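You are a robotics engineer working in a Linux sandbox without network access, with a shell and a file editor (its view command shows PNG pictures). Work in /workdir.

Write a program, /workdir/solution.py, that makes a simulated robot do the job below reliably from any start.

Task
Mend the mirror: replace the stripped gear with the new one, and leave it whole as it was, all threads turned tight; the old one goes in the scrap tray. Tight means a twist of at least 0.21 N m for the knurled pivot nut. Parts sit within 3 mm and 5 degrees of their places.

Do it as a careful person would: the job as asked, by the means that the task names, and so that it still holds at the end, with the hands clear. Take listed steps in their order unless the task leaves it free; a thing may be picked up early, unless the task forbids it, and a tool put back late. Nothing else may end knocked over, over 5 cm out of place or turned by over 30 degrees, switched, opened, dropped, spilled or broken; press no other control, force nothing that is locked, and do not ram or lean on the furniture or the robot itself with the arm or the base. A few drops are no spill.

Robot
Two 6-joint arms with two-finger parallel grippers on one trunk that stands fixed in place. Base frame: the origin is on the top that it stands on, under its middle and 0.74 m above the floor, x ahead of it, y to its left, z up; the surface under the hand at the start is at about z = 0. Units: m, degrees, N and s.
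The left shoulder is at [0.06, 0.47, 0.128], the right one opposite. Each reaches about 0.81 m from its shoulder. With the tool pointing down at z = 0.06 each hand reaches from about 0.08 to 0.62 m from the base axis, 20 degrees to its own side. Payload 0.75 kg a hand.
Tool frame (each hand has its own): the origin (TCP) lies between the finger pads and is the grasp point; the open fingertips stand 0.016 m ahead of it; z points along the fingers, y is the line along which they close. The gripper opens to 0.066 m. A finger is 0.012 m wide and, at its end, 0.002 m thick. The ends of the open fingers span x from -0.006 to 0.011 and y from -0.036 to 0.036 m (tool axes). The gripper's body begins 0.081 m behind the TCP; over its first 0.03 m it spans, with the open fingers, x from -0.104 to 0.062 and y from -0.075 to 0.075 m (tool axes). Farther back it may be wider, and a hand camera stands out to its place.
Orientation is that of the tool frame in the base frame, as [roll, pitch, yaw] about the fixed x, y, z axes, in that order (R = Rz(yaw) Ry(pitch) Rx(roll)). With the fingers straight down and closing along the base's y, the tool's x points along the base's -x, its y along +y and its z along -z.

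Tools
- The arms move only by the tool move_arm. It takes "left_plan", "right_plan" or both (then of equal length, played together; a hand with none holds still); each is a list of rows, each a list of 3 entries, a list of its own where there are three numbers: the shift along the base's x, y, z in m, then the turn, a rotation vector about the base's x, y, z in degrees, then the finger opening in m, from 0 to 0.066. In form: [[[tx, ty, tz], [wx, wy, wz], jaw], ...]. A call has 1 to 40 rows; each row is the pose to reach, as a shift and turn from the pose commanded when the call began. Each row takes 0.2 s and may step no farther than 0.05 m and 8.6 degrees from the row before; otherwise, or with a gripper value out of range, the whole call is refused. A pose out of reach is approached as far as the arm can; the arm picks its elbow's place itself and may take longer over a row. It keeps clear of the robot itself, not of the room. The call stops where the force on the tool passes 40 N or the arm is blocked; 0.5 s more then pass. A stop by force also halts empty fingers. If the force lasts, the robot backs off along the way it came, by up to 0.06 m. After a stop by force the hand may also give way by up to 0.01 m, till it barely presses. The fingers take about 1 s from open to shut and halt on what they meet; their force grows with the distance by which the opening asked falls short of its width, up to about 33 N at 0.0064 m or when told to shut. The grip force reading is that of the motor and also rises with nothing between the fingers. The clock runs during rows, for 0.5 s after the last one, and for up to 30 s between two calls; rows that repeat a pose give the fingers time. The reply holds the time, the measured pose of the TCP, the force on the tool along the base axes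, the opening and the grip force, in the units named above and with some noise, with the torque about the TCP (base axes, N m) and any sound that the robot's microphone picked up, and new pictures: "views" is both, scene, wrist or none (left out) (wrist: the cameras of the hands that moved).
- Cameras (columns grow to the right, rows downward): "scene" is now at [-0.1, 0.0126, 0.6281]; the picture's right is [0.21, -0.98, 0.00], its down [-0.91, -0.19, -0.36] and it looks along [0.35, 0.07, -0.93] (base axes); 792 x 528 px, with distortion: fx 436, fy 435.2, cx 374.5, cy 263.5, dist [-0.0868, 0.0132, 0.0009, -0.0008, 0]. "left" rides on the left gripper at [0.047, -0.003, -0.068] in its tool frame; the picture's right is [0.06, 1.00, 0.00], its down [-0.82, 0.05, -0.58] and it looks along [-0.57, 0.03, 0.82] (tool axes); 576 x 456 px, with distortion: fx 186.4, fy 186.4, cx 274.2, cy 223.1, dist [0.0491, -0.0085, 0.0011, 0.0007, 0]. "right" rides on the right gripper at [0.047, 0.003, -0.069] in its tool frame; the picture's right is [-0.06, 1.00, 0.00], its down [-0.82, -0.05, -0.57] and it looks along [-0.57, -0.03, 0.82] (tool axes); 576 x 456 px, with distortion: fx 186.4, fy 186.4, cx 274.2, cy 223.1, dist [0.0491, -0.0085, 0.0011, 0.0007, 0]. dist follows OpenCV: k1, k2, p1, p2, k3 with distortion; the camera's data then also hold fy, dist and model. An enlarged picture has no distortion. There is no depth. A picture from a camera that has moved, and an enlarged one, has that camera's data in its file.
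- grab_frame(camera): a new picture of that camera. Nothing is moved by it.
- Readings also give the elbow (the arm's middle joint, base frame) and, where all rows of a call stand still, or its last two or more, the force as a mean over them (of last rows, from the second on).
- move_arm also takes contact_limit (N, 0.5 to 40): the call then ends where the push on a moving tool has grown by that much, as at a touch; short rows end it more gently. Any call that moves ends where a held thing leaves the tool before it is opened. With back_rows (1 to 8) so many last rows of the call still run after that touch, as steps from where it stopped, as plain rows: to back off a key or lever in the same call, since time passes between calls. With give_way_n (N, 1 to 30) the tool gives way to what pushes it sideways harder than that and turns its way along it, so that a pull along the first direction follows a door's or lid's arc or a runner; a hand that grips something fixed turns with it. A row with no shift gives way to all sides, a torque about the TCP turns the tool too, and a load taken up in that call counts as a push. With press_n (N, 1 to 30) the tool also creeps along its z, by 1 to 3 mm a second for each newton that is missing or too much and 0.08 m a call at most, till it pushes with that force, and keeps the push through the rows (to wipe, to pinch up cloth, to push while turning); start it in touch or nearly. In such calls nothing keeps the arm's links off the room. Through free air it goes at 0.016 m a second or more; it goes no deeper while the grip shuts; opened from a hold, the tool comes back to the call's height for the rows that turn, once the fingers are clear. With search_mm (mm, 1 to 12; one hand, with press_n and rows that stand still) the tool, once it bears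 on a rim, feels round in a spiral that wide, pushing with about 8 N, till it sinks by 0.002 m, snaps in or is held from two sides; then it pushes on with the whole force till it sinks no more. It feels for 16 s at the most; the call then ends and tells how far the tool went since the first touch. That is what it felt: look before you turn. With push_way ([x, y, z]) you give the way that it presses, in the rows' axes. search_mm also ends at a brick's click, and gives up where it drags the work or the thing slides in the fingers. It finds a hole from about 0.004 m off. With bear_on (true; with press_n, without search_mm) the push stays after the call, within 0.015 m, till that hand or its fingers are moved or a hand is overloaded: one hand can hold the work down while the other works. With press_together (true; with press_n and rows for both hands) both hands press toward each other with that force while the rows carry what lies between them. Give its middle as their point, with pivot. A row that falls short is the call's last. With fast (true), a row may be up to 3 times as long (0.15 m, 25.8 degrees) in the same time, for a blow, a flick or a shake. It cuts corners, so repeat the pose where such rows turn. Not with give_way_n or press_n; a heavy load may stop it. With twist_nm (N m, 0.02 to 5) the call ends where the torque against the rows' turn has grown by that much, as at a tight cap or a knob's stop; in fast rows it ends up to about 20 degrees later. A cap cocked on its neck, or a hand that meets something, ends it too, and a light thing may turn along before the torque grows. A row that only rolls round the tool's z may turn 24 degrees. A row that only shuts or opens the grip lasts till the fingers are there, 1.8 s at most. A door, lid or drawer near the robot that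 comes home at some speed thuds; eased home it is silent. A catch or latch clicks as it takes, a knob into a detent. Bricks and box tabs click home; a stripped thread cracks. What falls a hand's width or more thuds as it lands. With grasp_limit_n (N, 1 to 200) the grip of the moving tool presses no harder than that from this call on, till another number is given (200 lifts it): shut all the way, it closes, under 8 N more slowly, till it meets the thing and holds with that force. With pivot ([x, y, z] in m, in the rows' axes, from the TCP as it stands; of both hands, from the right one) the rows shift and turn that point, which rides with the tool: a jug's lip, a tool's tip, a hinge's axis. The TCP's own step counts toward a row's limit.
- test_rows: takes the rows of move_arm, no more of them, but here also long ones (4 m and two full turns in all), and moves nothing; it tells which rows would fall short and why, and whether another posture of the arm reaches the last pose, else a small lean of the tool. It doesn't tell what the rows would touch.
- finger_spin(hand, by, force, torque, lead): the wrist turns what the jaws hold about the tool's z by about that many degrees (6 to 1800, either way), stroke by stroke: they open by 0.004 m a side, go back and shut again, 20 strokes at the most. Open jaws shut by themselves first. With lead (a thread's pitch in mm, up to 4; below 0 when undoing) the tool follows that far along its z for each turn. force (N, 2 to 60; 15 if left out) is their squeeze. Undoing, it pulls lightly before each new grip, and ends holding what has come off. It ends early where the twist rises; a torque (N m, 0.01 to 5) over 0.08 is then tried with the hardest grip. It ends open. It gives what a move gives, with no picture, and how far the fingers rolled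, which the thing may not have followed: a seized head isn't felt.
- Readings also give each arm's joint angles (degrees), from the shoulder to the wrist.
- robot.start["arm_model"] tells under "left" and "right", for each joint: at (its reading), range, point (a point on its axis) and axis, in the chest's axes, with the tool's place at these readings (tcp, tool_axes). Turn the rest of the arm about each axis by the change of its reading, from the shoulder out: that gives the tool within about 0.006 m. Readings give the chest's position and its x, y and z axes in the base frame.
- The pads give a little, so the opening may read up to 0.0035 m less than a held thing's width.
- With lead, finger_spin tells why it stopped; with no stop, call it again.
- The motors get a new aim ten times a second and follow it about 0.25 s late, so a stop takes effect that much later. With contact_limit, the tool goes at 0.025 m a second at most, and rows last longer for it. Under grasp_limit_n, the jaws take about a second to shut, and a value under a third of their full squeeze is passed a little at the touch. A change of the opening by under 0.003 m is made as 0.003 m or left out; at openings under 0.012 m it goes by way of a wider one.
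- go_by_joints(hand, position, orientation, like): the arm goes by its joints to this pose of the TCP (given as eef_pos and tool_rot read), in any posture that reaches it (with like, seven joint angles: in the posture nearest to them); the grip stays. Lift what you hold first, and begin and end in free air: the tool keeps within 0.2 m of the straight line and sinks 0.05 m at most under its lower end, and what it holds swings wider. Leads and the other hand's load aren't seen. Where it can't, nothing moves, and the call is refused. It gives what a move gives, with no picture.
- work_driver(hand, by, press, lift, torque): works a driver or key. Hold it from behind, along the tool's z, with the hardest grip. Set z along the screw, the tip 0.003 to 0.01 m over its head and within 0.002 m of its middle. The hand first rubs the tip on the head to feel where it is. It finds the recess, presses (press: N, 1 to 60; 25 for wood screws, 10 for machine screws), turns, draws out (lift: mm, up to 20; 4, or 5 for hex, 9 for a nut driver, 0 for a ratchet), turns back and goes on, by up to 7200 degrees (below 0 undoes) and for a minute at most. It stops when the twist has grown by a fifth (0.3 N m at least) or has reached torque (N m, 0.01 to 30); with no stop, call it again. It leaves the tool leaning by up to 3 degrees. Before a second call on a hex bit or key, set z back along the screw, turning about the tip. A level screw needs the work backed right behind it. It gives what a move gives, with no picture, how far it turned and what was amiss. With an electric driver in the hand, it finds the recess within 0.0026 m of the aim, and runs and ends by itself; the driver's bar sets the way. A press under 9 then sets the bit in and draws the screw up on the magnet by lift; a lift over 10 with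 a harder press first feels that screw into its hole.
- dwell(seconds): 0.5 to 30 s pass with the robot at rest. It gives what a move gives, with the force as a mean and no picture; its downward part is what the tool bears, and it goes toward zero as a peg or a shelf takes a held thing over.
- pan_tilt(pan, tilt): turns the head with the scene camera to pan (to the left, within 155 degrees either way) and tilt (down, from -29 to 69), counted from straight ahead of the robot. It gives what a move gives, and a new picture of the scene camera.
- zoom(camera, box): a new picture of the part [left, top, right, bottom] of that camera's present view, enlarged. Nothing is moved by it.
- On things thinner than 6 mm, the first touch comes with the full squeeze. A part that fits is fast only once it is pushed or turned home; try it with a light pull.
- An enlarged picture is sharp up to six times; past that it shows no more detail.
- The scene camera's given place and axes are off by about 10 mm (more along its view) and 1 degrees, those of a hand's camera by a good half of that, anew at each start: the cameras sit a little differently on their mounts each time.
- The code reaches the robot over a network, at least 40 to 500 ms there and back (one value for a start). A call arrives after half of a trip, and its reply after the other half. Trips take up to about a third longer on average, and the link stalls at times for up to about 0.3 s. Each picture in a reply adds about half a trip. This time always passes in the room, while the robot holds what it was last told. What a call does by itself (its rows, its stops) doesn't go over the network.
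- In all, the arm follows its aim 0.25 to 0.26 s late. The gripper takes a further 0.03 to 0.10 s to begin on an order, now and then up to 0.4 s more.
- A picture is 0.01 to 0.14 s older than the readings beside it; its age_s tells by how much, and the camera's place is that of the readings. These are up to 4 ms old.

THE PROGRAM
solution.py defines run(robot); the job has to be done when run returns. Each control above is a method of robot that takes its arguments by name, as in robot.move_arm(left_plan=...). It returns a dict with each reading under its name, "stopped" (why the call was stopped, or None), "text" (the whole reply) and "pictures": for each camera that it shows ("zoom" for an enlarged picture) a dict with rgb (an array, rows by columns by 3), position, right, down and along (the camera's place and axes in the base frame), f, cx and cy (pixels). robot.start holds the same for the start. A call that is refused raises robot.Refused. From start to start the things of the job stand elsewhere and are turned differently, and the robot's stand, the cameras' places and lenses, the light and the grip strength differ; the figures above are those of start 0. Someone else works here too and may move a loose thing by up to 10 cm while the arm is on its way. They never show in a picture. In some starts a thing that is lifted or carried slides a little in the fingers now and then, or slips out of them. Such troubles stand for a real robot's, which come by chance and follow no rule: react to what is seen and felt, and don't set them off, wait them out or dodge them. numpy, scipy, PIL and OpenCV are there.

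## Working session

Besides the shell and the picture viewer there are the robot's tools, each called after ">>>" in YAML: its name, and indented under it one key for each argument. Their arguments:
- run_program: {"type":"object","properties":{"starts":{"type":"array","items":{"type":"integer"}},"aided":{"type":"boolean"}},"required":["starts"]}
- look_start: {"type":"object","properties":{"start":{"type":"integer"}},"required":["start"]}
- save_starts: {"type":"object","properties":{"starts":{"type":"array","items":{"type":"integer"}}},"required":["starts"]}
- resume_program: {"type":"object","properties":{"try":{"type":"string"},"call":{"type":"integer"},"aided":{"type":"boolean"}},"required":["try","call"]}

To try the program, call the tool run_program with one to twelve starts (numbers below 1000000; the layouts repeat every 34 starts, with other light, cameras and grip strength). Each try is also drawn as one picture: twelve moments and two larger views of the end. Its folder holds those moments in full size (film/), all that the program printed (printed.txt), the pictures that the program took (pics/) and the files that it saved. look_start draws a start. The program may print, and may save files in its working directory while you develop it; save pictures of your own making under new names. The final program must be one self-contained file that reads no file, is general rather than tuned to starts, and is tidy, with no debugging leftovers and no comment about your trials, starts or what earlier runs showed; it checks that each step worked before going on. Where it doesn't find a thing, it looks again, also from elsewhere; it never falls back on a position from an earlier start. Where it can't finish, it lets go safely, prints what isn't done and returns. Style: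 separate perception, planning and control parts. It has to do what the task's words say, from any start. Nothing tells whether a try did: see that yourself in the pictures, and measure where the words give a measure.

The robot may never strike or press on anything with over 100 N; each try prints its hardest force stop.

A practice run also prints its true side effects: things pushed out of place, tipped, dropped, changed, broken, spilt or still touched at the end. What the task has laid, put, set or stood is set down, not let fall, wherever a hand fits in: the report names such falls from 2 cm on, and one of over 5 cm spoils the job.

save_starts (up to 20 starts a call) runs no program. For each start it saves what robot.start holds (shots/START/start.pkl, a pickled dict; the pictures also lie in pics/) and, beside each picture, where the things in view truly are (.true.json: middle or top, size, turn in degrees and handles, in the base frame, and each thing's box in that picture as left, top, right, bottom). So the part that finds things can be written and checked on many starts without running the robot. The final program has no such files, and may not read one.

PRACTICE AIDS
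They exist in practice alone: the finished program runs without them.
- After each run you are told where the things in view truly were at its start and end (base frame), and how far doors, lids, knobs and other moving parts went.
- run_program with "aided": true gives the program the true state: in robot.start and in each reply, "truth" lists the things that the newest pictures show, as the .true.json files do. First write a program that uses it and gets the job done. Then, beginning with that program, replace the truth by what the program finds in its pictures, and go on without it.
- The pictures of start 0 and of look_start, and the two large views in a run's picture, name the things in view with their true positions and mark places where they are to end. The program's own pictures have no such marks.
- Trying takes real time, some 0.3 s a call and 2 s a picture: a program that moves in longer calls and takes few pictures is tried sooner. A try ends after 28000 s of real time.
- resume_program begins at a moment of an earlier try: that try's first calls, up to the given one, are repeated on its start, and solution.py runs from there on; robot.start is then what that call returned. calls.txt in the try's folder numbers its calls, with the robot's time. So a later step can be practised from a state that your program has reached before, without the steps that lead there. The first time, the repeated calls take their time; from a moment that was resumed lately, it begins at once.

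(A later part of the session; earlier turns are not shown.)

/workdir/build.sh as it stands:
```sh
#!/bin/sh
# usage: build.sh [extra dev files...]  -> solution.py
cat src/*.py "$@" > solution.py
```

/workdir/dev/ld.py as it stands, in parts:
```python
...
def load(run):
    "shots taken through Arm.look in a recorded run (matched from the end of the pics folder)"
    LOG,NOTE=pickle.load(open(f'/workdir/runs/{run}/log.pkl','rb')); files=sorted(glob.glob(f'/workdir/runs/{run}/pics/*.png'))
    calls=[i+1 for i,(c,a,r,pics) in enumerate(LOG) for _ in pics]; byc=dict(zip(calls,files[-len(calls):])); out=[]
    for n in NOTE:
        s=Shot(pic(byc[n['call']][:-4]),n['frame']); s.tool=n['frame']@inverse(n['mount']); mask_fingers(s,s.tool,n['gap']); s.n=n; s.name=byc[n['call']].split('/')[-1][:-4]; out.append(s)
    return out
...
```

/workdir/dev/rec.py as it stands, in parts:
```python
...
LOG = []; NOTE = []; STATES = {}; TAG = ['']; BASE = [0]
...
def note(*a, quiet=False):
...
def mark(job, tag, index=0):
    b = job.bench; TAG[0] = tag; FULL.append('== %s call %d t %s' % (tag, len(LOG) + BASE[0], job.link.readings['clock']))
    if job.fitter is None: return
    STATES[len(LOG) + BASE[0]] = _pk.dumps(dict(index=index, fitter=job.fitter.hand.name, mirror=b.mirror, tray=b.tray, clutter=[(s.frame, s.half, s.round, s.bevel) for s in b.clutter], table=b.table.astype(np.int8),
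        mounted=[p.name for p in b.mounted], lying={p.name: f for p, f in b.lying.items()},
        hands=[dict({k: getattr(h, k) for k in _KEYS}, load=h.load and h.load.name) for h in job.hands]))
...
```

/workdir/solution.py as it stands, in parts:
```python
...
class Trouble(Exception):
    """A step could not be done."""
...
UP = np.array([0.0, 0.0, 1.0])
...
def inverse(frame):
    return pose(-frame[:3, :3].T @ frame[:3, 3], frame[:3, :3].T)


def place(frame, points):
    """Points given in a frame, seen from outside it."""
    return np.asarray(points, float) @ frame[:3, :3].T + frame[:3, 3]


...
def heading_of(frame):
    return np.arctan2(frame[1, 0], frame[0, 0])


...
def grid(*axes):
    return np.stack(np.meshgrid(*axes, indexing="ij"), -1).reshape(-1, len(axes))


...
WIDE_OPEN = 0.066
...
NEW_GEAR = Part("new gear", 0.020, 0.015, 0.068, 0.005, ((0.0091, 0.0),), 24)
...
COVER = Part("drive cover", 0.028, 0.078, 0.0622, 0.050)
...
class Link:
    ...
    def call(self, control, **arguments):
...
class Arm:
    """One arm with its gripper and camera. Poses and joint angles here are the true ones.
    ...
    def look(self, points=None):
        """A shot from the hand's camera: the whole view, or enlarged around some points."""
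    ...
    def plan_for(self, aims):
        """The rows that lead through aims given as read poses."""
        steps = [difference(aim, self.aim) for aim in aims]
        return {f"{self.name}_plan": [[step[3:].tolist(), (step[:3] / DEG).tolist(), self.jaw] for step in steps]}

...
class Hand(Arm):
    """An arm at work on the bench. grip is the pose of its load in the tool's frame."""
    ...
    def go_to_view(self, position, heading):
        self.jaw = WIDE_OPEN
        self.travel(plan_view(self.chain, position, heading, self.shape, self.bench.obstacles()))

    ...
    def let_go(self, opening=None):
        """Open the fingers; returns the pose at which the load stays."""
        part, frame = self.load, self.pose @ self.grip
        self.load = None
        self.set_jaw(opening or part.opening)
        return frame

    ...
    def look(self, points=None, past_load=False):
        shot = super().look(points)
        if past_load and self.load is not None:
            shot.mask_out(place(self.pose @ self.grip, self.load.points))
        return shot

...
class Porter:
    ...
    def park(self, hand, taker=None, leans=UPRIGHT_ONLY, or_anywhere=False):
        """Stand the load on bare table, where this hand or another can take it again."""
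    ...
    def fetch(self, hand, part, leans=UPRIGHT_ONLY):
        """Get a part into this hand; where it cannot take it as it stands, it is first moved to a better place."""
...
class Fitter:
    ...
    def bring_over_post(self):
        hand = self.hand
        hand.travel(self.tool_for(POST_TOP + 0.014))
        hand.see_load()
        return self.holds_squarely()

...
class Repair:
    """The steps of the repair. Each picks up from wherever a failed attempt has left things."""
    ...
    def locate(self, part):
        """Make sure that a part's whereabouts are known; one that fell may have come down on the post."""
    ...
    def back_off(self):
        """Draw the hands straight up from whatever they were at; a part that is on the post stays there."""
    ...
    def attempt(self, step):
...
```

View /tmp/m.png

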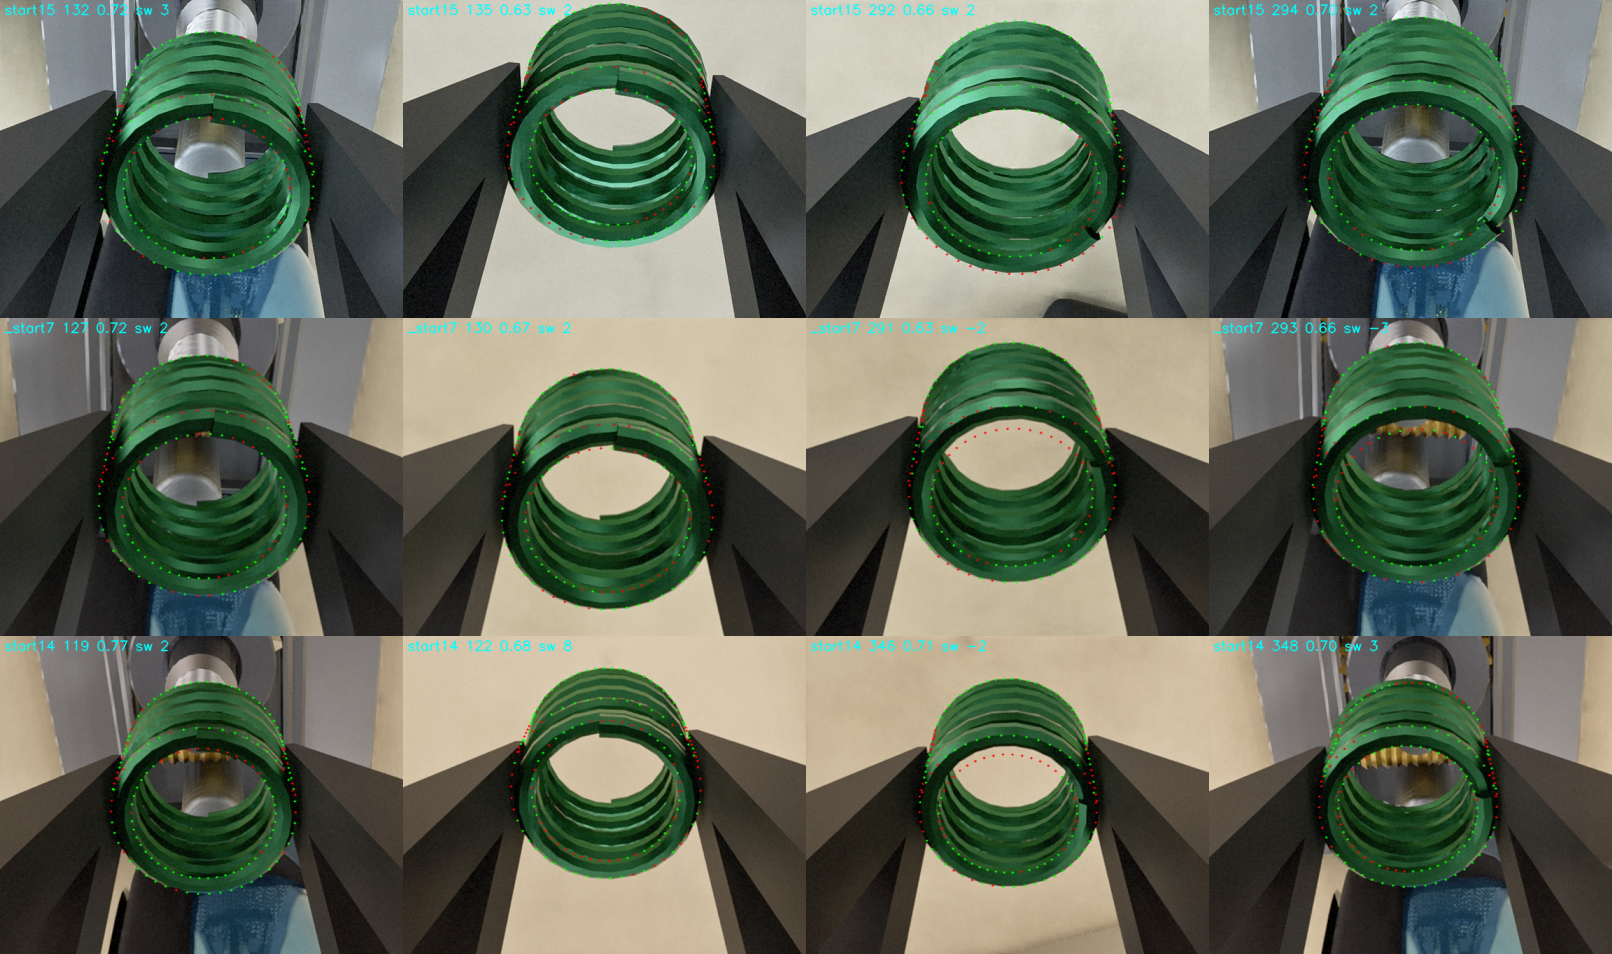

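```bash
cd /workdir && cat > dev/drop.py <<'EOF'

# ---------------- dev: induced drops ----------------
DROPS = dict(at=None, used=set(), rng=None, chance=globals().get('CHANCE', lambda tag: 1.0))
_rise = Hand.rise
def _armed_rise(self, *a, **k):
    if DROPS['rng'] is None: DROPS['rng'] = np.random.default_rng(int(self.lens.rgb[::9, ::9].sum()) + globals().get('SEED', 0))
    r = DROPS['rng']
    if self.load is not None and TAG[0] not in DROPS['used']:
        DROPS['used'].add(TAG[0])
        if r.random() < DROPS['chance'](TAG[0]): DROPS['at'] = self.link.readings['clock'] + (r.uniform(0.8, 4.5) if r.random() < .5 else r.uniform(4.5, 9))
    return _rise(self, *a, **k)
Hand.rise = _armed_rise
_feel = Hand.feel_down
def _unarmed(self, *a, **k):
    DROPS['at'] = None
    return _feel(self, *a, **k)
Hand.feel_down = _unarmed
_send = Arm.send
def _dropping(self, aims, **o):
    if self.load is not None and DROPS['at'] is not None:
        k = max(0, int((DROPS['at'] - self.link.readings['clock']) / .2) - 5)
        if k < min(len(aims), 34):
            DROPS['at'] = None; batch = (aims + [aims[-1]] * 4)[:k + 4]; plan = self.plan_for(batch); self.jaw = min(WIDE_OPEN, 2 * self.load.radius + .008)
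            for row in plan[self.name + '_plan'][k:]: row[2] = self.jaw
            self.link.call('move_arm', **plan); self.aim = batch[-1]; self.anchored = False
            here = place(inverse(self.bench.mirror), (self.pose @ self.grip)[:3, 3]); note('DROP', self.load.name, 'near', here.round(3))
            DROPS['last'] = self.load
            return 'dropped'
    return _send(self, aims, **o)
Arm.send = _dropping
_locate = Repair.locate
def _located(self, part):
    try:
        _locate(self, part)
    finally:
        if DROPS.pop('last', None) is part:
            seen = [t for l in LOG[::-1][:40] for t in l[2].get('truth') or [] if t['name'].endswith(part.name)]
            true = place(inverse(self.bench.mirror), seen[0]['centre']).round(3) if seen else None
            mine = 'post' if part in self.bench.mounted else place(inverse(self.bench.mirror) @ self.bench.lying[part], part.height / 2 * UP).round(3) if part in self.bench.lying else None
            line = 'FELL %s true %s size %s found %s' % (part.name, true, seen and seen[0].get('size'), mine); note(line); print(line)
Repair.locate = _located
EOF
cat > dev/survey.py <<'EOF'

def _survey(self):
    self.ATTEMPTS = 2
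    steps = list(self.steps()); steps = steps[:7] + [steps[10]]
    for index, (name, step) in enumerate(steps):
        mark(self, name, index)
        try:
            if index == 6: self.porter.fetch(self.fitter.hand, NEW_GEAR); self.fitter.bring_over_post(); self.porter.park(self.fitter.hand)
            elif index == 7: self.porter.fetch(self.fitter.hand, COVER); self.fitter.bring_over_post(); self.fitter.hand.let_go(); DROPS['last'] = COVER; self.bench.last_seen[COVER] = self.bench.mirror; raise Trouble('let go')
            else: self.attempt(step)
        except Trouble as t:
            print('FAILED', name, t); DROPS['at'] = None; h = self.fitter.hand
            with suppress(Trouble):
                self.back_off()
                if index > 5: self.locate(NEW_GEAR if index == 6 else COVER)
            with suppress(Trouble):
                for p, hd in (([0, 0, .24], np.pi), ([-.04, 0, .24], 0.6 * np.pi)):
                    h.go_to_view(place(self.bench.mirror, p), heading_of(self.bench.mirror) + hd); h.look(); h.look(place(self.bench.mirror, grid([-.11, .07], [-.08, .08], [0, .13]))); note('EXTRA')
CHANCE = lambda tag: 0.0 if tag == 'take off the drive cover' else 1.0
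Repair.carry_out = _survey
EOF
./build.sh dev/rec.py dev/survey.py dev/drop.py && python3 -c "import ast;ast.parse(open('solution.py').read())"; sleep 240; cut -c1-250 /tmp/a.txt; cat shots/0/pics/000_scene.true.json | head -c 600
```

```text
100 OK  [ 0.22 -0.15] tray [ 0.32 -0.1 ] gear [-0.23 -0.06] calls 164 rows 1003 room 0 take off the strip stroke 220 11s 
101 BAD [ 0.22 -0.15] tray [0.39 0.02] gear [0.13 0.1 ] calls 88 rows 477 room -0 take off the strip stroke 220 6s ['put on the new gear: no hand can get at the new gear']
102 OK  [0.18 0.25] tray [ 0.35 -0.03] gear [-0.2   0.12] calls 180 rows 1057 room -0 put on the new gea stroke 220 29s 
103 OK  [ 0.22 -0.15] tray [0.28 0.1 ] gear [-0.24 -0.11] calls 166 rows 1010 room -0 put on the new gea stroke 220 10s 
104 OK  [0.14 0.2 ] tray [ 0.33 -0.06] gear [-0.13  0.11] calls 178 rows 1095 room -0 take off the strip stroke 220 34s 
105 OK  [ 0.22 -0.2 ] tray [ 0.36 -0.04] gear [-0.17 -0.07] calls 179 rows 1090 room -0 put on the new gea stroke 220 26s 
106 OK  [ 0.26 -0.1 ] tray [0.39 0.11] gear [-0.06 -0.12] calls 164 rows 1006 room -0 put on the new gea stroke 220 11s 
107 OK  [ 0.26 -0.15] tray [0.34 0.06] gear [-0.24 -0.02] calls 165 rows 1014 room -0 take off the strip stroke 220 12s 
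108 OK  [ 0.22 -0.2 ] tray [ 0.34 -0.11] gear [-0.16 -0.11] calls 180 rows 1111 room -0 take off the strip stroke 220 25s 
109 OK  [0.22 0.  ] tray [ 0.4  -0.07] gear [-0.15  0.09] calls 164 rows 1018 room -0 put on the new gea stroke 220 10s 
110 OK  [ 0.22 -0.2 ] tray [0.38 0.  ] gear [ 0.11 -0.12] calls 166 rows 1023 room -0 put on the new gea stroke 220 17s 
111 OK  [0.18 0.1 ] tray [0.34 0.04] gear [-0.22  0.08] calls 178 rows 1042 room 0 take off the strip stroke 220 26s 
112 BAD [0.18 0.15] tray [0.37 0.01] gear [ 0.07 -0.12] calls 88 rows 457 room -0 take off the strip stroke 220 9s ['put on the new gear: no hand can get at the new gear']
113 OK  [ 0.16 -0.1 ] tray [0.35 0.01] gear [-0.22 -0.03] calls 164 rows 991 room -0 put on the new gea stroke 220 8s 
114 OK  [0.12 0.15] tray [ 0.33 -0.1 ] gear [0.03 0.12] calls 165 rows 985 room -0 put on the new gea stroke 220 11s 
115 OK  [0.18 0.25] tray [0.39 0.02] gear [ 0.15 -0.12] calls 166 rows 1078 room -0 take off the strip stroke 220 14s 
116 OK  [0.18 0.1 ] tray [0.42 0.11] gear [-0.15  0.13] calls 164 rows 983 room 0 take off the strip stroke 220 13s 
117 OK  [0.12 0.2 ] tray [0.34 0.12] gear [-0.21  0.13] calls 178 rows 1060 room -0 put on the new gea stroke 220 22s 
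118 OK  [0.22 0.  ] tray [ 0.3  -0.07] gear [-0.25  0.05] calls 164 rows 1003 room 0 take off the strip stroke 220 7s 
119 OK  [ 0.22 -0.15] tray [0.43 0.09] gear [-0.17  0.03] calls 164 rows 1011 room -0 take off the strip stroke 220 14s 
{"time_s": 0.0, "things": [{"name": "new gear", "centre": [0.078, 0.246, 0.008], "size": [0.04, 0.04, 0.015], "yaw": -74.0, "tilt": 0, "foot_top_z": [0.0, 0.015], "box": [228, 257, 257, 286]}, {"name": "drive cover", "centre": [0.135, 0.085, 0.101], "size": [0.086, 0.056, 0.077], "yaw": -90.0, "tilt": 0, "foot_top_z": [0.062, 0.14], "box": [313, 193, 391, 265]}, {"name": "scrap", "top": [0.227, -0.158, 0.004], "size": [0.124, 0.094], "yaw": -59.0}, {"name": "paint tin", "centre": [0.645, 0.62, 0.03], "size": [0.08, 0.08, 0.06], "yaw": -84.0, "tilt": 0, "foot_top_z": [0.0, 0.06], "box": [130, -
```

>>> run_program:
  starts: [34,35,36,39,40,44,45,46,50,51,52,53]
  aided: true

```text
start 34: the program ran to its end; ended at 552 s after 309 calls; force stops 0; side effects: dm nut on the floor; dm worn was dropped, not set down; picture: runs/026_start34/film.png
truly, at the start (base frame, m): new gear middle [0.078, 0.246, 0.008], turned -74.0 degrees; drive cover middle [0.135, 0.085, 0.101], turned -90.0 degrees; scrap top [0.227, -0.158, 0.004], turned -59.0 degrees; parts box middle [0.635, -0.43, 0.035], turned -85.0 degrees
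truly, at the end (base frame, m): thrust ring middle [0.193, 0.278, 0.005], turned -61.0 degrees; pivot spring middle [0.195, 0.277, 0.022], turned -63.0 degrees; drive cover middle [0.135, 0.085, 0.102], turned -90.0 degrees; stripped gear middle [0.343, 0.062, 0.02], turned -41.0 degrees; scrap top [0.227, -0.158, 0.004], turned -59.0 degrees; scrap tray middle [0.227, -0.158, 0.014], turned -59.0 degrees; leaflet middle [0.467, -0.024, 0.133], turned -82.0 degrees
take off the pivot nut [94] TROUBLE the pivot nut slipped from the fingers
FELL pivot nut true [ 0.002 -0.007  0.133] size [0.032, 0.032, 0.014] found post
take off the pivot nut [108] TROUBLE the pivot nut slipped from the fingers
FAILED take off the pivot nut the pivot nut slipped from the fingers
take off the pivot spring [127] TROUBLE the pivot spring slipped from the fingers
FELL pivot spring true [ 0.004 -0.006  0.104] size [0.028, 0.028, 0.024] found None
take off the pivot spring [154] TROUBLE the pivot spring is not to be found
FAILED take off the pivot spring the pivot spring is not to be found
take off the thrust ring [174] TROUBLE the thrust ring slipped from the fingers
FELL thrust ring true [-0.173  0.054  0.002] size [0.036, 0.036, 0.01] found [-0.177  0.059  0.002]
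take off the stripped gear [191] TROUBLE the stripped gear slipped from the fingers
FELL stripped gear true [0.045 0.2   0.02 ] size [0.04, 0.04, 0.015] found None
take off the stripped gear [232] TROUBLE the stripped gear is not to be found
FAILED take off the stripped gear the stripped gear is not to be found
FAILED put on the new gear the new gear slipped from the fingers
FELL new gear true [ 0.003 -0.007  0.075] size [0.04, 0.04, 0.015] found None
FAILED put on the drive cover let go
FELL drive cover true [ 0.018 -0.007  0.101] size [0.086, 0.056, 0.077] found None

start 35: the program ran to its end; ended at 459 s after 271 calls; force stops 0; side effects: none; picture: runs/026_start35/film.png
truly, at the start (base frame, m): new gear middle [0.274, 0.071, 0.008], turned -25.0 degrees; drive cover middle [0.135, 0.085, 0.101], turned -90.0 degrees; scrap top [0.121, -0.213, 0.004], turned -113.0 degrees; leaflet middle [0.509, 0.172, 0.133], turned -74.0 degrees; scrap tray middle [0.121, -0.213, 0.014], turned -113.0 degrees
truly, at the end (base frame, m): new gear middle [0.135, 0.1, 0.076], turned -59.0 degrees; thrust ring middle [0.256, 0.213, 0.005], turned -46.0 degrees; pivot spring middle [0.147, 0.277, 0.012], turned -71.0 degrees; knurled pivot nut middle [0.007, 0.147, 0.016], turned -121.0 degrees; drive cover middle [-0.029, 0.189, 0.039], turned -121.0 degrees; stripped gear middle [0.276, -0.029, 0.008], turned -13.0 degrees; scrap top [0.121, -0.213, 0.004], turned -113.0 degrees; scrap tray middle [0.121, -0.213, 0.014], turned -113.0 degrees; leaflet middle [0.509, 0.172, 0.133], turned -74.0 degrees; parts box middle [0.635, -0.43, 0.035], turned -85.0 degrees
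take off the pivot nut [105] TROUBLE the pivot nut slipped from the fingers
FELL pivot nut true [-0.038 -0.133  0.014] size [0.032, 0.032, 0.014] found post
take off the pivot nut [118] TROUBLE the fingers missed the pivot nut
FAILED take off the pivot nut the fingers missed the pivot nut
take off the pivot spring [141] TROUBLE the pivot spring slipped from the fingers
FELL pivot spring true [-0.17   0.004  0.009] size [0.028, 0.028, 0.024] found [-0.178  0.005  0.009]
take off the thrust ring [157] TROUBLE the thrust ring slipped from the fingers
FELL thrust ring true [ 0.006 -0.005  0.086] size [0.036, 0.036, 0.01] found post
take off the thrust ring [173] TROUBLE the thrust ring slipped from the fingers
FAILED take off the thrust ring the thrust ring slipped from the fingers
take off the stripped gear [191] TROUBLE the stripped gear slipped from the fingers
FELL stripped gear true [ 0.007 -0.004  0.074] size [0.04, 0.04, 0.015] found post
FAILED put on the new gear the new gear slipped from the fingers
FELL new gear true [ 0.007 -0.004  0.074] size [0.04, 0.04, 0.015] found post
FAILED put on the drive cover the drive cover slipped from the fingers
FELL drive cover true [-0.079 -0.17   0.036] size [0.086, 0.056, 0.077] found [-0.088 -0.165  0.036]

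start 36: the program ran to its end; ended at 469 s after 294 calls; force stops 3, the hardest at 47 N; side effects: dm gear on the floor; picture: runs/026_start36/film.png
truly, at the start (base frame, m): new gear middle [0.051, 0.201, 0.008], turned 133.0 degrees; drive cover middle [0.135, -0.015, 0.101], turned -90.0 degrees; scrap top [0.244, -0.322, 0.004], turned -59.0 degrees; leaflet middle [0.36, 0.06, 0.133], turned -75.0 degrees; scrap tray middle [0.244, -0.322, 0.014], turned -59.0 degrees
truly, at the end (base frame, m): thrust ring middle [0.135, 0.0, 0.088], turned -101.0 degrees; pivot spring middle [0.136, 0.0, 0.105], turned -102.0 degrees; knurled pivot nut middle [0.135, 0.0, 0.129], turned -47.0 degrees; drive cover middle [0.142, 0.201, 0.039], turned -77.0 degrees; stripped gear middle [0.135, 0.0, 0.076], turned -95.0 degrees; scrap top [0.244, -0.322, 0.004], turned -59.0 degrees; leaflet middle [0.36, 0.06, 0.133], turned -75.0 degrees; scrap tray middle [0.244, -0.322, 0.014], turned -59.0 degrees; parts box middle [0.635, -0.53, 0.035], turned -85.0 degrees
take off the pivot nut [97] TROUBLE the pivot nut slipped from the fingers
FELL pivot nut true [-0.001  0.007  0.122] size [0.032, 0.032, 0.014] found None
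take off the pivot nut [138] TROUBLE the pivot nut is not to be found
FAILED take off the pivot nut the pivot nut is not to be found
take off the pivot spring [156] TROUBLE the pivot spring slipped from the fingers
take off the pivot spring [181] TROUBLE the pivot spring is not to be found
FAILED take off the pivot spring the pivot spring is not to be found
take off the thrust ring [198] TROUBLE the thrust ring slipped from the fingers
take off the thrust ring [211] TROUBLE the thrust ring slipped from the fingers
FAILED take off the thrust ring the thrust ring slipped from the fingers
take off the stripped gear [229] TROUBLE the stripped gear slipped from the fingers
FELL stripped gear true [-0.     0.007  0.074] size [0.04, 0.04, 0.015] found post
take off the stripped gear [243] TROUBLE the stripped gear slipped from the fingers
FAILED take off the stripped gear the stripped gear slipped from the fingers
FAILED put on the new gear the new gear slipped from the fingers
FELL new gear true [ 3.418 -1.668 -0.691] size [0.04, 0.04, 0.015] found post
FAILED put on the drive cover the drive cover slipped from the fingers
FELL drive cover true [-0.201  0.02   0.036] size [0.086, 0.056, 0.077] found [-0.201  0.018  0.036]

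start 39: the program ran to its end; ended at 538 s after 330 calls; force stops 0; side effects: dm spring on the floor; picture: runs/026_start39/film.png
truly, at the start (base frame, m): new gear middle [0.135, -0.347, 0.008], turned 78.0 degrees; drive cover middle [0.165, -0.135, 0.101], turned 90.0 degrees; scrap top [0.111, 0.131, 0.004], turned 118.0 degrees
truly, at the end (base frame, m): 
take off the pivot nut [95] TROUBLE the pivot nut slipped from the fingers
FELL pivot nut true [-0.082  0.172  0.006] size [0.032, 0.032, 0.014] found [-0.088  0.164  0.006]
take off the pivot spring [112] TROUBLE the pivot spring slipped from the fingers
FELL pivot spring true [-0.857 -0.992 -0.74 ] size [0.028, 0.028, 0.024] found None
take off the pivot spring [139] TROUBLE the pivot spring is not to be found
FAILED take off the pivot spring the pivot spring is not to be found
take off the thrust ring [159] TROUBLE the thrust ring slipped from the fingers
FELL thrust ring true [0.006 0.007 0.087] size [0.036, 0.036, 0.01] found None
take off the thrust ring [206] TROUBLE the thrust ring is not to be found
FAILED take off the thrust ring the thrust ring is not to be found
take off the stripped gear [226] TROUBLE the stripped gear slipped from the fingers
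FELL stripped gear true [0.006 0.007 0.075] size [0.04, 0.04, 0.015] found None
take off the stripped gear [269] TROUBLE the stripped gear is not to be found
FAILED take off the stripped gear the stripped gear is not to be found
FAILED put on the new gear the new gear slipped from the fingers
FELL new gear true [-0.188  0.036  0.005] size [0.04, 0.04, 0.015] found [-0.196  0.029  0.005]
FAILED put on the drive cover the drive cover slipped from the fingers
FELL drive cover true [0.051 0.176 0.041] size [0.086, 0.056, 0.077] found [0.043 0.175 0.038]

start 40: the program ran to its end; ended at 526 s after 296 calls; force stops 1, the hardest at 50 N; side effects: none; picture: runs/026_start40/film.png
truly, at the start (base frame, m): new gear middle [0.092, -0.332, 0.008], turned -130.0 degrees; drive cover middle [0.165, -0.085, 0.101], turned 90.0 degrees; scrap top [0.191, 0.214, 0.004], turned 119.0 degrees; scrap tray middle [0.191, 0.214, 0.014], turned 119.0 degrees
truly, at the end (base frame, m): new gear middle [0.1, -0.32, 0.008], turned -129.0 degrees; thrust ring middle [0.186, -0.289, 0.005], turned 0.0 degrees; pivot spring middle [0.186, -0.29, 0.022], turned -4.0 degrees; knurled pivot nut middle [0.186, -0.29, 0.041], turned 4.0 degrees; drive cover middle [-0.029, -0.202, 0.028], turned 89.0 degrees; stripped gear middle [0.297, 0.017, 0.008], turned -38.0 degrees; scrap top [0.191, 0.214, 0.004], turned 119.0 degrees; scrap tray middle [0.191, 0.214, 0.014], turned 119.0 degrees; leaflet middle [-0.233, -0.004, 0.133], turned 105.0 degrees
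take off the pivot nut [97] TROUBLE the pivot nut slipped from the fingers
FELL pivot nut true [0.011 0.002 0.133] size [0.032, 0.032, 0.014] found post
take off the pivot nut [111] TROUBLE the pivot nut slipped from the fingers
FAILED take off the pivot nut the pivot nut slipped from the fingers
take off the pivot spring [131] TROUBLE the pivot spring slipped from the fingers
FELL pivot spring true [0.012 0.001 0.104] size [0.028, 0.028, 0.024] found None
take off the pivot spring [158] TROUBLE the pivot spring is not to be found
FAILED take off the pivot spring the pivot spring is not to be found
take off the thrust ring [179] TROUBLE the thrust ring slipped from the fingers
FELL thrust ring true [0.012 0.002 0.087] size [0.036, 0.036, 0.01] found post
take off the stripped gear [216] TROUBLE the stripped gear slipped from the fingers
FELL stripped gear true [0.012 0.002 0.074] size [0.04, 0.04, 0.015] found post
FAILED put on the new gear the new gear slipped from the fingers
FELL new gear true [-0.208  0.067  0.005] size [0.04, 0.04, 0.015] found [-0.218  0.07   0.004]
FAILED put on the drive cover the drive cover slipped from the fingers
FELL drive cover true [-0.091  0.196  0.026] size [0.086, 0.056, 0.077] found [0.197 0.348 0.039]

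start 44: the program ran to its end; ended at 348 s after 226 calls; force stops 0; side effects: none; picture: runs/026_start44/film.png
truly, at the start (base frame, m): new gear middle [0.05, -0.22, 0.008], turned 73.0 degrees; drive cover middle [0.115, -0.035, 0.101], turned 90.0 degrees; scrap top [0.228, 0.267, 0.004], turned 109.0 degrees; scrap tray middle [0.228, 0.267, 0.014], turned 109.0 degrees
truly, at the end (base frame, m): new gear middle [0.035, -0.198, 0.008], turned 77.0 degrees; thrust ring middle [0.234, -0.113, 0.005], turned -119.0 degrees; pivot spring middle [-0.03, -0.185, 0.012], turned 89.0 degrees; knurled pivot nut middle [0.197, -0.167, 0.007], turned -128.0 degrees; drive cover middle [0.171, -0.263, 0.039], turned 66.0 degrees; stripped gear middle [0.248, 0.0, 0.008], turned 74.0 degrees; scrap top [0.228, 0.267, 0.004], turned 109.0 degrees; leaflet middle [-0.178, -0.088, 0.133], turned 86.0 degrees; scrap tray middle [0.228, 0.267, 0.014], turned 109.0 degrees
take off the pivot nut [99] TROUBLE the pivot nut slipped from the fingers
FELL pivot nut true [-0.003  0.01   0.15 ] size [0.032, 0.032, 0.014] found [-0.118 -0.08   0.005]
take off the pivot spring [113] TROUBLE the pivot spring slipped from the fingers
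FELL pivot spring true [-0.001  0.011  0.103] size [0.028, 0.028, 0.024] found post
take off the thrust ring [153] TROUBLE the thrust ring slipped from the fingers
FELL thrust ring true [-0.064 -0.108  0.003] size [0.036, 0.036, 0.01] found [-0.065 -0.116  0.004]
take off the stripped gear [173] TROUBLE the stripped gear slipped from the fingers
FELL stripped gear true [ 0.049 -0.122  0.007] size [0.04, 0.04, 0.015] found [ 0.045 -0.133  0.006]
FAILED put on the new gear the new gear slipped from the fingers
FELL new gear true [-0.148  0.092  0.005] size [0.04, 0.04, 0.015] found [-0.147  0.082  0.004]
FAILED put on the drive cover the drive cover slipped from the fingers
FELL drive cover true [-0.214 -0.043  0.036] size [0.086, 0.056, 0.077] found [-0.215 -0.051  0.036]

start 45: the program ran to its end; ended at 466 s after 292 calls; force stops 0; side effects: dm nut on the floor; dm nut was dropped, not set down; dm cover was dropped, not set down; picture: runs/026_start45/film.png
truly, at the start (base frame, m): new gear middle [0.331, -0.145, 0.008], turned 112.0 degrees; drive cover middle [0.215, -0.135, 0.101], turned 90.0 degrees; scrap top [0.14, 0.223, 0.004], turned 59.0 degrees
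truly, at the end (base frame, m): new gear middle [0.309, -0.148, 0.008], turned -18.0 degrees; thrust ring middle [0.224, -0.331, 0.005], turned 4.0 degrees; pivot spring middle [0.263, -0.362, 0.014], turned -153.0 degrees; drive cover middle [-0.044, -0.17, 0.028], turned 94.0 degrees; stripped gear middle [0.336, -0.012, 0.008], turned -2.0 degrees; scrap top [0.14, 0.223, 0.004], turned 59.0 degrees; scrap tray middle [0.14, 0.223, 0.014], turned 59.0 degrees; leaflet middle [-0.183, -0.132, 0.133], turned 87.0 degrees
take off the pivot nut [98] TROUBLE the pivot nut slipped from the fingers
FELL pivot nut true [-0.399 -0.551 -0.736] size [0.032, 0.032, 0.014] found None
take off the pivot nut [139] TROUBLE the pivot nut is not to be found
FAILED take off the pivot nut the pivot nut is not to be found
take off the pivot spring [159] TROUBLE the pivot spring slipped from the fingers
FELL pivot spring true [0.006 0.003 0.104] size [0.028, 0.028, 0.024] found None
take off the pivot spring [181] TROUBLE the pivot spring is not to be found
FAILED take off the pivot spring the pivot spring is not to be found
take off the thrust ring [202] TROUBLE the thrust ring slipped from the fingers
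FELL thrust ring true [-0.173 -0.004  0.002] size [0.036, 0.036, 0.01] found [-0.183  0.001  0.002]
take off the stripped gear [215] TROUBLE the stripped gear slipped from the fingers
FELL stripped gear true [0.007 0.001 0.074] size [0.04, 0.04, 0.015] found post
FAILED put on the new gear the new gear slipped from the fingers
FELL new gear true [ 0.008 -0.093  0.007] size [0.04, 0.04, 0.015] found [ 0.001 -0.094  0.006]
FAILED put on the drive cover the drive cover slipped from the fingers
FELL drive cover true [-0.005  0.262  0.027] size [0.086, 0.056, 0.077] found [-0.02   0.253  0.037]

start 46: the program ran to its end; ended at 406 s after 243 calls; force stops 1, the hardest at 56 N; side effects: dm gear on the floor; dm cover on the floor; dm worn was dropped, not set down; picture: runs/026_start46/film.png
truly, at the start (base frame, m): new gear middle [0.046, 0.147, 0.008], turned -4.0 degrees; drive cover middle [0.135, 0.185, 0.101], turned -90.0 degrees; scrap top [0.141, -0.206, 0.004], turned -101.0 degrees; leaflet middle [0.467, 0.255, 0.133], turned -75.0 degrees; scrap tray middle [0.141, -0.206, 0.014], turned -101.0 degrees
truly, at the end (base frame, m): thrust ring middle [0.289, 0.249, 0.005], turned -64.0 degrees; pivot spring middle [0.255, 0.299, 0.012], turned -94.0 degrees; knurled pivot nut middle [0.222, 0.201, 0.007], turned -23.0 degrees; drive cover middle [-0.053, -0.258, -0.697], turned 126.0 degrees; stripped gear middle [0.29, 0.066, 0.008], turned 177.0 degrees; scrap top [0.141, -0.206, 0.004], turned -101.0 degrees; leaflet middle [0.467, 0.255, 0.133], turned -75.0 degrees; scrap tray middle [0.141, -0.206, 0.014], turned -101.0 degrees; parts box middle [0.635, -0.33, 0.035], turned -85.0 degrees
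take off the pivot nut [97] TROUBLE the pivot nut slipped from the fingers
FELL pivot nut true [-0.001 -0.004  0.133] size [0.032, 0.032, 0.014] found post
take off the pivot nut [113] TROUBLE the pivot nut slipped from the fingers
FAILED take off the pivot nut the pivot nut slipped from the fingers
take off the pivot spring [132] TROUBLE the pivot spring slipped from the fingers
FELL pivot spring true [-0.098  0.117  0.011] size [0.028, 0.028, 0.024] found [-0.092  0.121  0.011]
take off the thrust ring [148] TROUBLE the thrust ring slipped from the fingers
FELL thrust ring true [-0.048  0.15   0.003] size [0.036, 0.036, 0.01] found [-0.046  0.155  0.003]
take off the stripped gear [165] TROUBLE the stripped gear slipped from the fingers
FELL stripped gear true [0.135 0.15  0.008] size [0.04, 0.04, 0.015] found [0.136 0.151 0.007]
FAILED put on the new gear the new gear slipped from the fingers
FELL new gear true [-3.013 -3.821 -0.74 ] size [0.04, 0.04, 0.015] found None
FAILED put on the drive cover the drive cover is not where it was

start 50: the program ran to its end; ended at 399 s after 246 calls; force stops 0; side effects: dm worn was dropped, not set down; picture: runs/026_start50/film.png
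truly, at the start (base frame, m): new gear middle [0.252, -0.404, 0.008], turned 66.0 degrees; drive cover middle [0.215, -0.135, 0.101], turned 90.0 degrees; scrap top [0.141, 0.27, 0.004], turned 112.0 degrees; scrap tray middle [0.141, 0.27, 0.014], turned 112.0 degrees
truly, at the end (base frame, m): new gear middle [0.251, -0.404, 0.008], turned 66.0 degrees; thrust ring middle [0.3, -0.322, 0.005], turned 73.0 degrees; pivot spring middle [0.3, -0.322, 0.022], turned 71.0 degrees; knurled pivot nut middle [0.39, -0.191, 0.007], turned 26.0 degrees; drive cover middle [0.215, -0.135, 0.102], turned 90.0 degrees; stripped gear middle [0.312, -0.136, 0.008], turned 45.0 degrees; scrap top [0.141, 0.27, 0.004], turned 112.0 degrees; scrap tray middle [0.141, 0.27, 0.014], turned 112.0 degrees
take off the pivot nut [100] TROUBLE the pivot nut slipped from the fingers
FELL pivot nut true [-0.036 -0.177  0.006] size [0.032, 0.032, 0.014] found [-0.041 -0.175  0.006]
take off the pivot spring [116] TROUBLE the pivot spring slipped from the fingers
FELL pivot spring true [ 0.001 -0.002  0.103] size [0.028, 0.028, 0.024] found None
take off the pivot spring [143] TROUBLE the pivot spring is not to be found
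FAILED take off the pivot spring the pivot spring is not to be found
take off the thrust ring [160] TROUBLE the thrust ring slipped from the fingers
FELL thrust ring true [0.002 0.    0.086] size [0.036, 0.036, 0.01] found post
take off the stripped gear [198] TROUBLE the stripped gear slipped from the fingers
FELL stripped gear true [ 0.018 -0.098  0.007] size [0.04, 0.04, 0.015] found [ 0.017 -0.095  0.006]
FAILED put on the new gear the new gear slipped from the fingers
FELL new gear true [-0.251 -0.041  0.004] size [0.04, 0.04, 0.015] found [-0.252 -0.039  0.004]
FAILED put on the drive cover let go
FELL drive cover true [ 0.018 -0.001  0.101] size [0.086, 0.056, 0.077] found post

start 51: the program ran to its end; ended at 444 s after 273 calls; force stops 2, the hardest at 62 N; side effects: none; picture: runs/026_start51/film.png
truly, at the start (base frame, m): new gear middle [0.288, -0.309, 0.008], turned 2.0 degrees; drive cover middle [0.165, -0.085, 0.101], turned 90.0 degrees; scrap top [0.06, 0.265, 0.004], turned 73.0 degrees; scrap tray middle [0.06, 0.265, 0.014], turned 73.0 degrees
truly, at the end (base frame, m): new gear middle [0.018, -0.105, 0.008], turned 100.0 degrees; thrust ring middle [0.165, -0.1, 0.088], turned 2.0 degrees; pivot spring middle [0.166, -0.099, 0.105], turned 86.0 degrees; knurled pivot nut middle [0.165, -0.1, 0.129], turned 135.0 degrees; drive cover middle [0.165, -0.085, 0.102], turned 90.0 degrees; stripped gear middle [0.165, -0.1, 0.076], turned 70.0 degrees; scrap top [0.06, 0.265, 0.004], turned 73.0 degrees; scrap tray middle [0.06, 0.265, 0.014], turned 73.0 degrees; leaflet middle [-0.215, -0.06, 0.133], turned 82.0 degrees
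take off the pivot nut [94] TROUBLE the pivot nut slipped from the fingers
FELL pivot nut true [ 0.002 -0.003  0.133] size [0.032, 0.032, 0.014] found post
take off the pivot nut [109] TROUBLE the pivot nut slipped from the fingers
FAILED take off the pivot nut the pivot nut slipped from the fingers
take off the pivot spring [127] TROUBLE the pivot spring slipped from the fingers
FELL pivot spring true [ 0.002 -0.004  0.104] size [0.028, 0.028, 0.024] found None
take off the pivot spring [157] TROUBLE the pivot spring is not to be found
FAILED take off the pivot spring the pivot spring is not to be found
take off the thrust ring [175] TROUBLE the thrust ring slipped from the fingers
FELL thrust ring true [ 0.002 -0.004  0.087] size [0.036, 0.036, 0.01] found post
take off the thrust ring [188] TROUBLE the thrust ring slipped from the fingers
FAILED take off the thrust ring the thrust ring slipped from the fingers
take off the stripped gear [206] TROUBLE the stripped gear slipped from the fingers
take off the stripped gear [219] TROUBLE the stripped gear slipped from the fingers
FAILED take off the stripped gear the stripped gear slipped from the fingers
FAILED put on the new gear the new gear slipped from the fingers
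FELL new gear true [-0.001  0.143  0.007] size [0.04, 0.04, 0.015] found post
FAILED put on the drive cover let go
FELL drive cover true [ 0.018 -0.002  0.102] size [0.086, 0.056, 0.077] found post

start 52: the program crashed; ended at 323 s after 221 calls; force stops 1, the hardest at 44 N; side effects: none; picture: runs/026_start52/film.png
truly, at the start (base frame, m): new gear middle [0.18, 0.366, 0.008], turned -35.0 degrees; drive cover middle [0.135, 0.085, 0.101], turned -90.0 degrees; scrap top [0.061, -0.199, 0.004], turned -108.0 degrees; leaflet middle [0.357, 0.126, 0.133], turned -83.0 degrees; parts box middle [0.635, -0.43, 0.035], turned -85.0 degrees
truly, at the end (base frame, m): new gear middle [0.18, 0.366, 0.008], turned -35.0 degrees; thrust ring middle [0.135, 0.1, 0.088], turned -74.0 degrees; pivot spring middle [0.135, 0.1, 0.105], turned -84.0 degrees; knurled pivot nut middle [0.135, 0.1, 0.13], turned -4.0 degrees; drive cover middle [-0.006, 0.175, 0.039], turned -87.0 degrees; stripped gear middle [0.136, 0.1, 0.076], turned -85.0 degrees; scrap top [0.061, -0.199, 0.004], turned -108.0 degrees; leaflet middle [0.357, 0.126, 0.133], turned -83.0 degrees; scrap tray middle [0.061, -0.199, 0.014], turned -108.0 degrees; parts box middle [0.635, -0.43, 0.035], turned -85.0 degrees
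look over the bench [10] TROUBLE the left camera does not show the fingers
look over the bench [16] TROUBLE the left camera does not show the fingers
FAILED look over the bench the left camera does not show the fingers
take off the pivot nut [85] TROUBLE the fingers missed the pivot nut
take off the pivot nut [127] TROUBLE the fingers missed the pivot nut
FAILED take off the pivot nut the fingers missed the pivot nut
take off the pivot spring [144] TROUBLE the pivot spring slipped from the fingers
take off the pivot spring [153] TROUBLE the left camera does not show the fingers
FAILED take off the pivot spring the left camera does not show the fingers
take off the thrust ring [169] TROUBLE the thrust ring slipped from the fingers
take off the thrust ring [183] TROUBLE the thrust ring slipped from the fingers
FAILED take off the thrust ring the thrust ring slipped from the fingers
take off the stripped gear [200] TROUBLE the stripped gear slipped from the fingers
take off the stripped gear [213] TROUBLE the stripped gear slipped from the fingers
FAILED take off the stripped gear the stripped gear slipped from the fingers
Traceback (most recent call last):
  File "solution.py", line 2193, in run
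    job.carry_out()
    ~~~~~~~~~~~~~^^
  File "solution.py", line 2203, in _survey
    if index == 6: self.porter.fetch(self.fitter.hand, NEW_GEAR); self.fitter.bring_over_post(); self.porter.park(self.fitter.hand)
                   ~~~~~~~~~~~~~~~~~^^^^^^^^^^^^^^^^^^^^^^^^^^^^
  File "solution.py", line 1762, in fetch
    way, tool = self.choose_grasp(part, direct, (hand, ANY_LEAN), (hand.partner, ANY_LEAN))
                ~~~~~~~~~~~~~~~~~^^^^^^^^^^^^^^^^^^^^^^^^^^^^^^^^^^^^^^^^^^^^^^^^^^^^^^^^^^
  File "solution.py", line 1726, in choose_grasp
    grasps = plan_grasps(hand.chain, part, bench.lying[part], bench.obstacles(part), leans)
                                           ~~~~~~~~~~~^^^^^^
KeyError: Part(name='new gear', radius=0.02, height=0.015, seat=0.068, grip_height=0.005, rims=((0.0091, 0.0),), teeth=24)

start 53: the program ran to its end; ended at 552 s after 281 calls; force stops 0; side effects: dm spring on the floor; picture: runs/026_start53/film.png
truly, at the start (base frame, m): new gear middle [0.257, -0.347, 0.008], turned -174.0 degrees; drive cover middle [0.165, -0.235, 0.101], turned 90.0 degrees; scrap top [0.126, 0.136, 0.004], turned 91.0 degrees
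truly, at the end (base frame, m): new gear middle [0.258, -0.339, 0.008], turned -177.0 degrees; thrust ring middle [0.293, -0.25, 0.005], turned 45.0 degrees; knurled pivot nut middle [0.221, -0.209, 0.019], turned -48.0 degrees; drive cover middle [0.165, -0.235, 0.102], turned 90.0 degrees; stripped gear middle [0.285, 0.009, 0.008], turned 14.0 degrees; scrap top [0.126, 0.136, 0.004], turned 91.0 degrees; leaflet middle [-0.22, -0.142, 0.133], turned 92.0 degrees; scrap tray middle [0.126, 0.136, 0.014], turned 91.0 degrees
take off the pivot nut [100] TROUBLE the pivot nut slipped from the fingers
FELL pivot nut true [ 0.051 -0.046  0.019] size [0.032, 0.032, 0.014] found [-0.046  0.299  0.005]
take off the pivot spring [130] TROUBLE the pivot spring slipped from the fingers
FELL pivot spring true [-1.102  3.946 -0.753] size [0.028, 0.028, 0.024] found None
take off the pivot spring [157] TROUBLE the pivot spring is not to be found
FAILED take off the pivot spring the pivot spring is not to be found
take off the thrust ring [175] TROUBLE the thrust ring slipped from the fingers
FELL thrust ring true [0.009 0.009 0.087] size [0.036, 0.036, 0.01] found post
take off the stripped gear [209] TROUBLE the stripped gear slipped from the fingers
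FELL stripped gear true [0.009 0.01  0.075] size [0.04, 0.04, 0.015] found post
FAILED put on the new gear the new gear slipped from the fingers
FELL new gear true [-0.079 -0.084  0.006] size [0.04, 0.04, 0.015] found [-0.086 -0.087  0.006]
FAILED put on the drive cover let go
FELL drive cover true [0.025 0.011 0.102] size [0.086, 0.056, 0.077] found post
```

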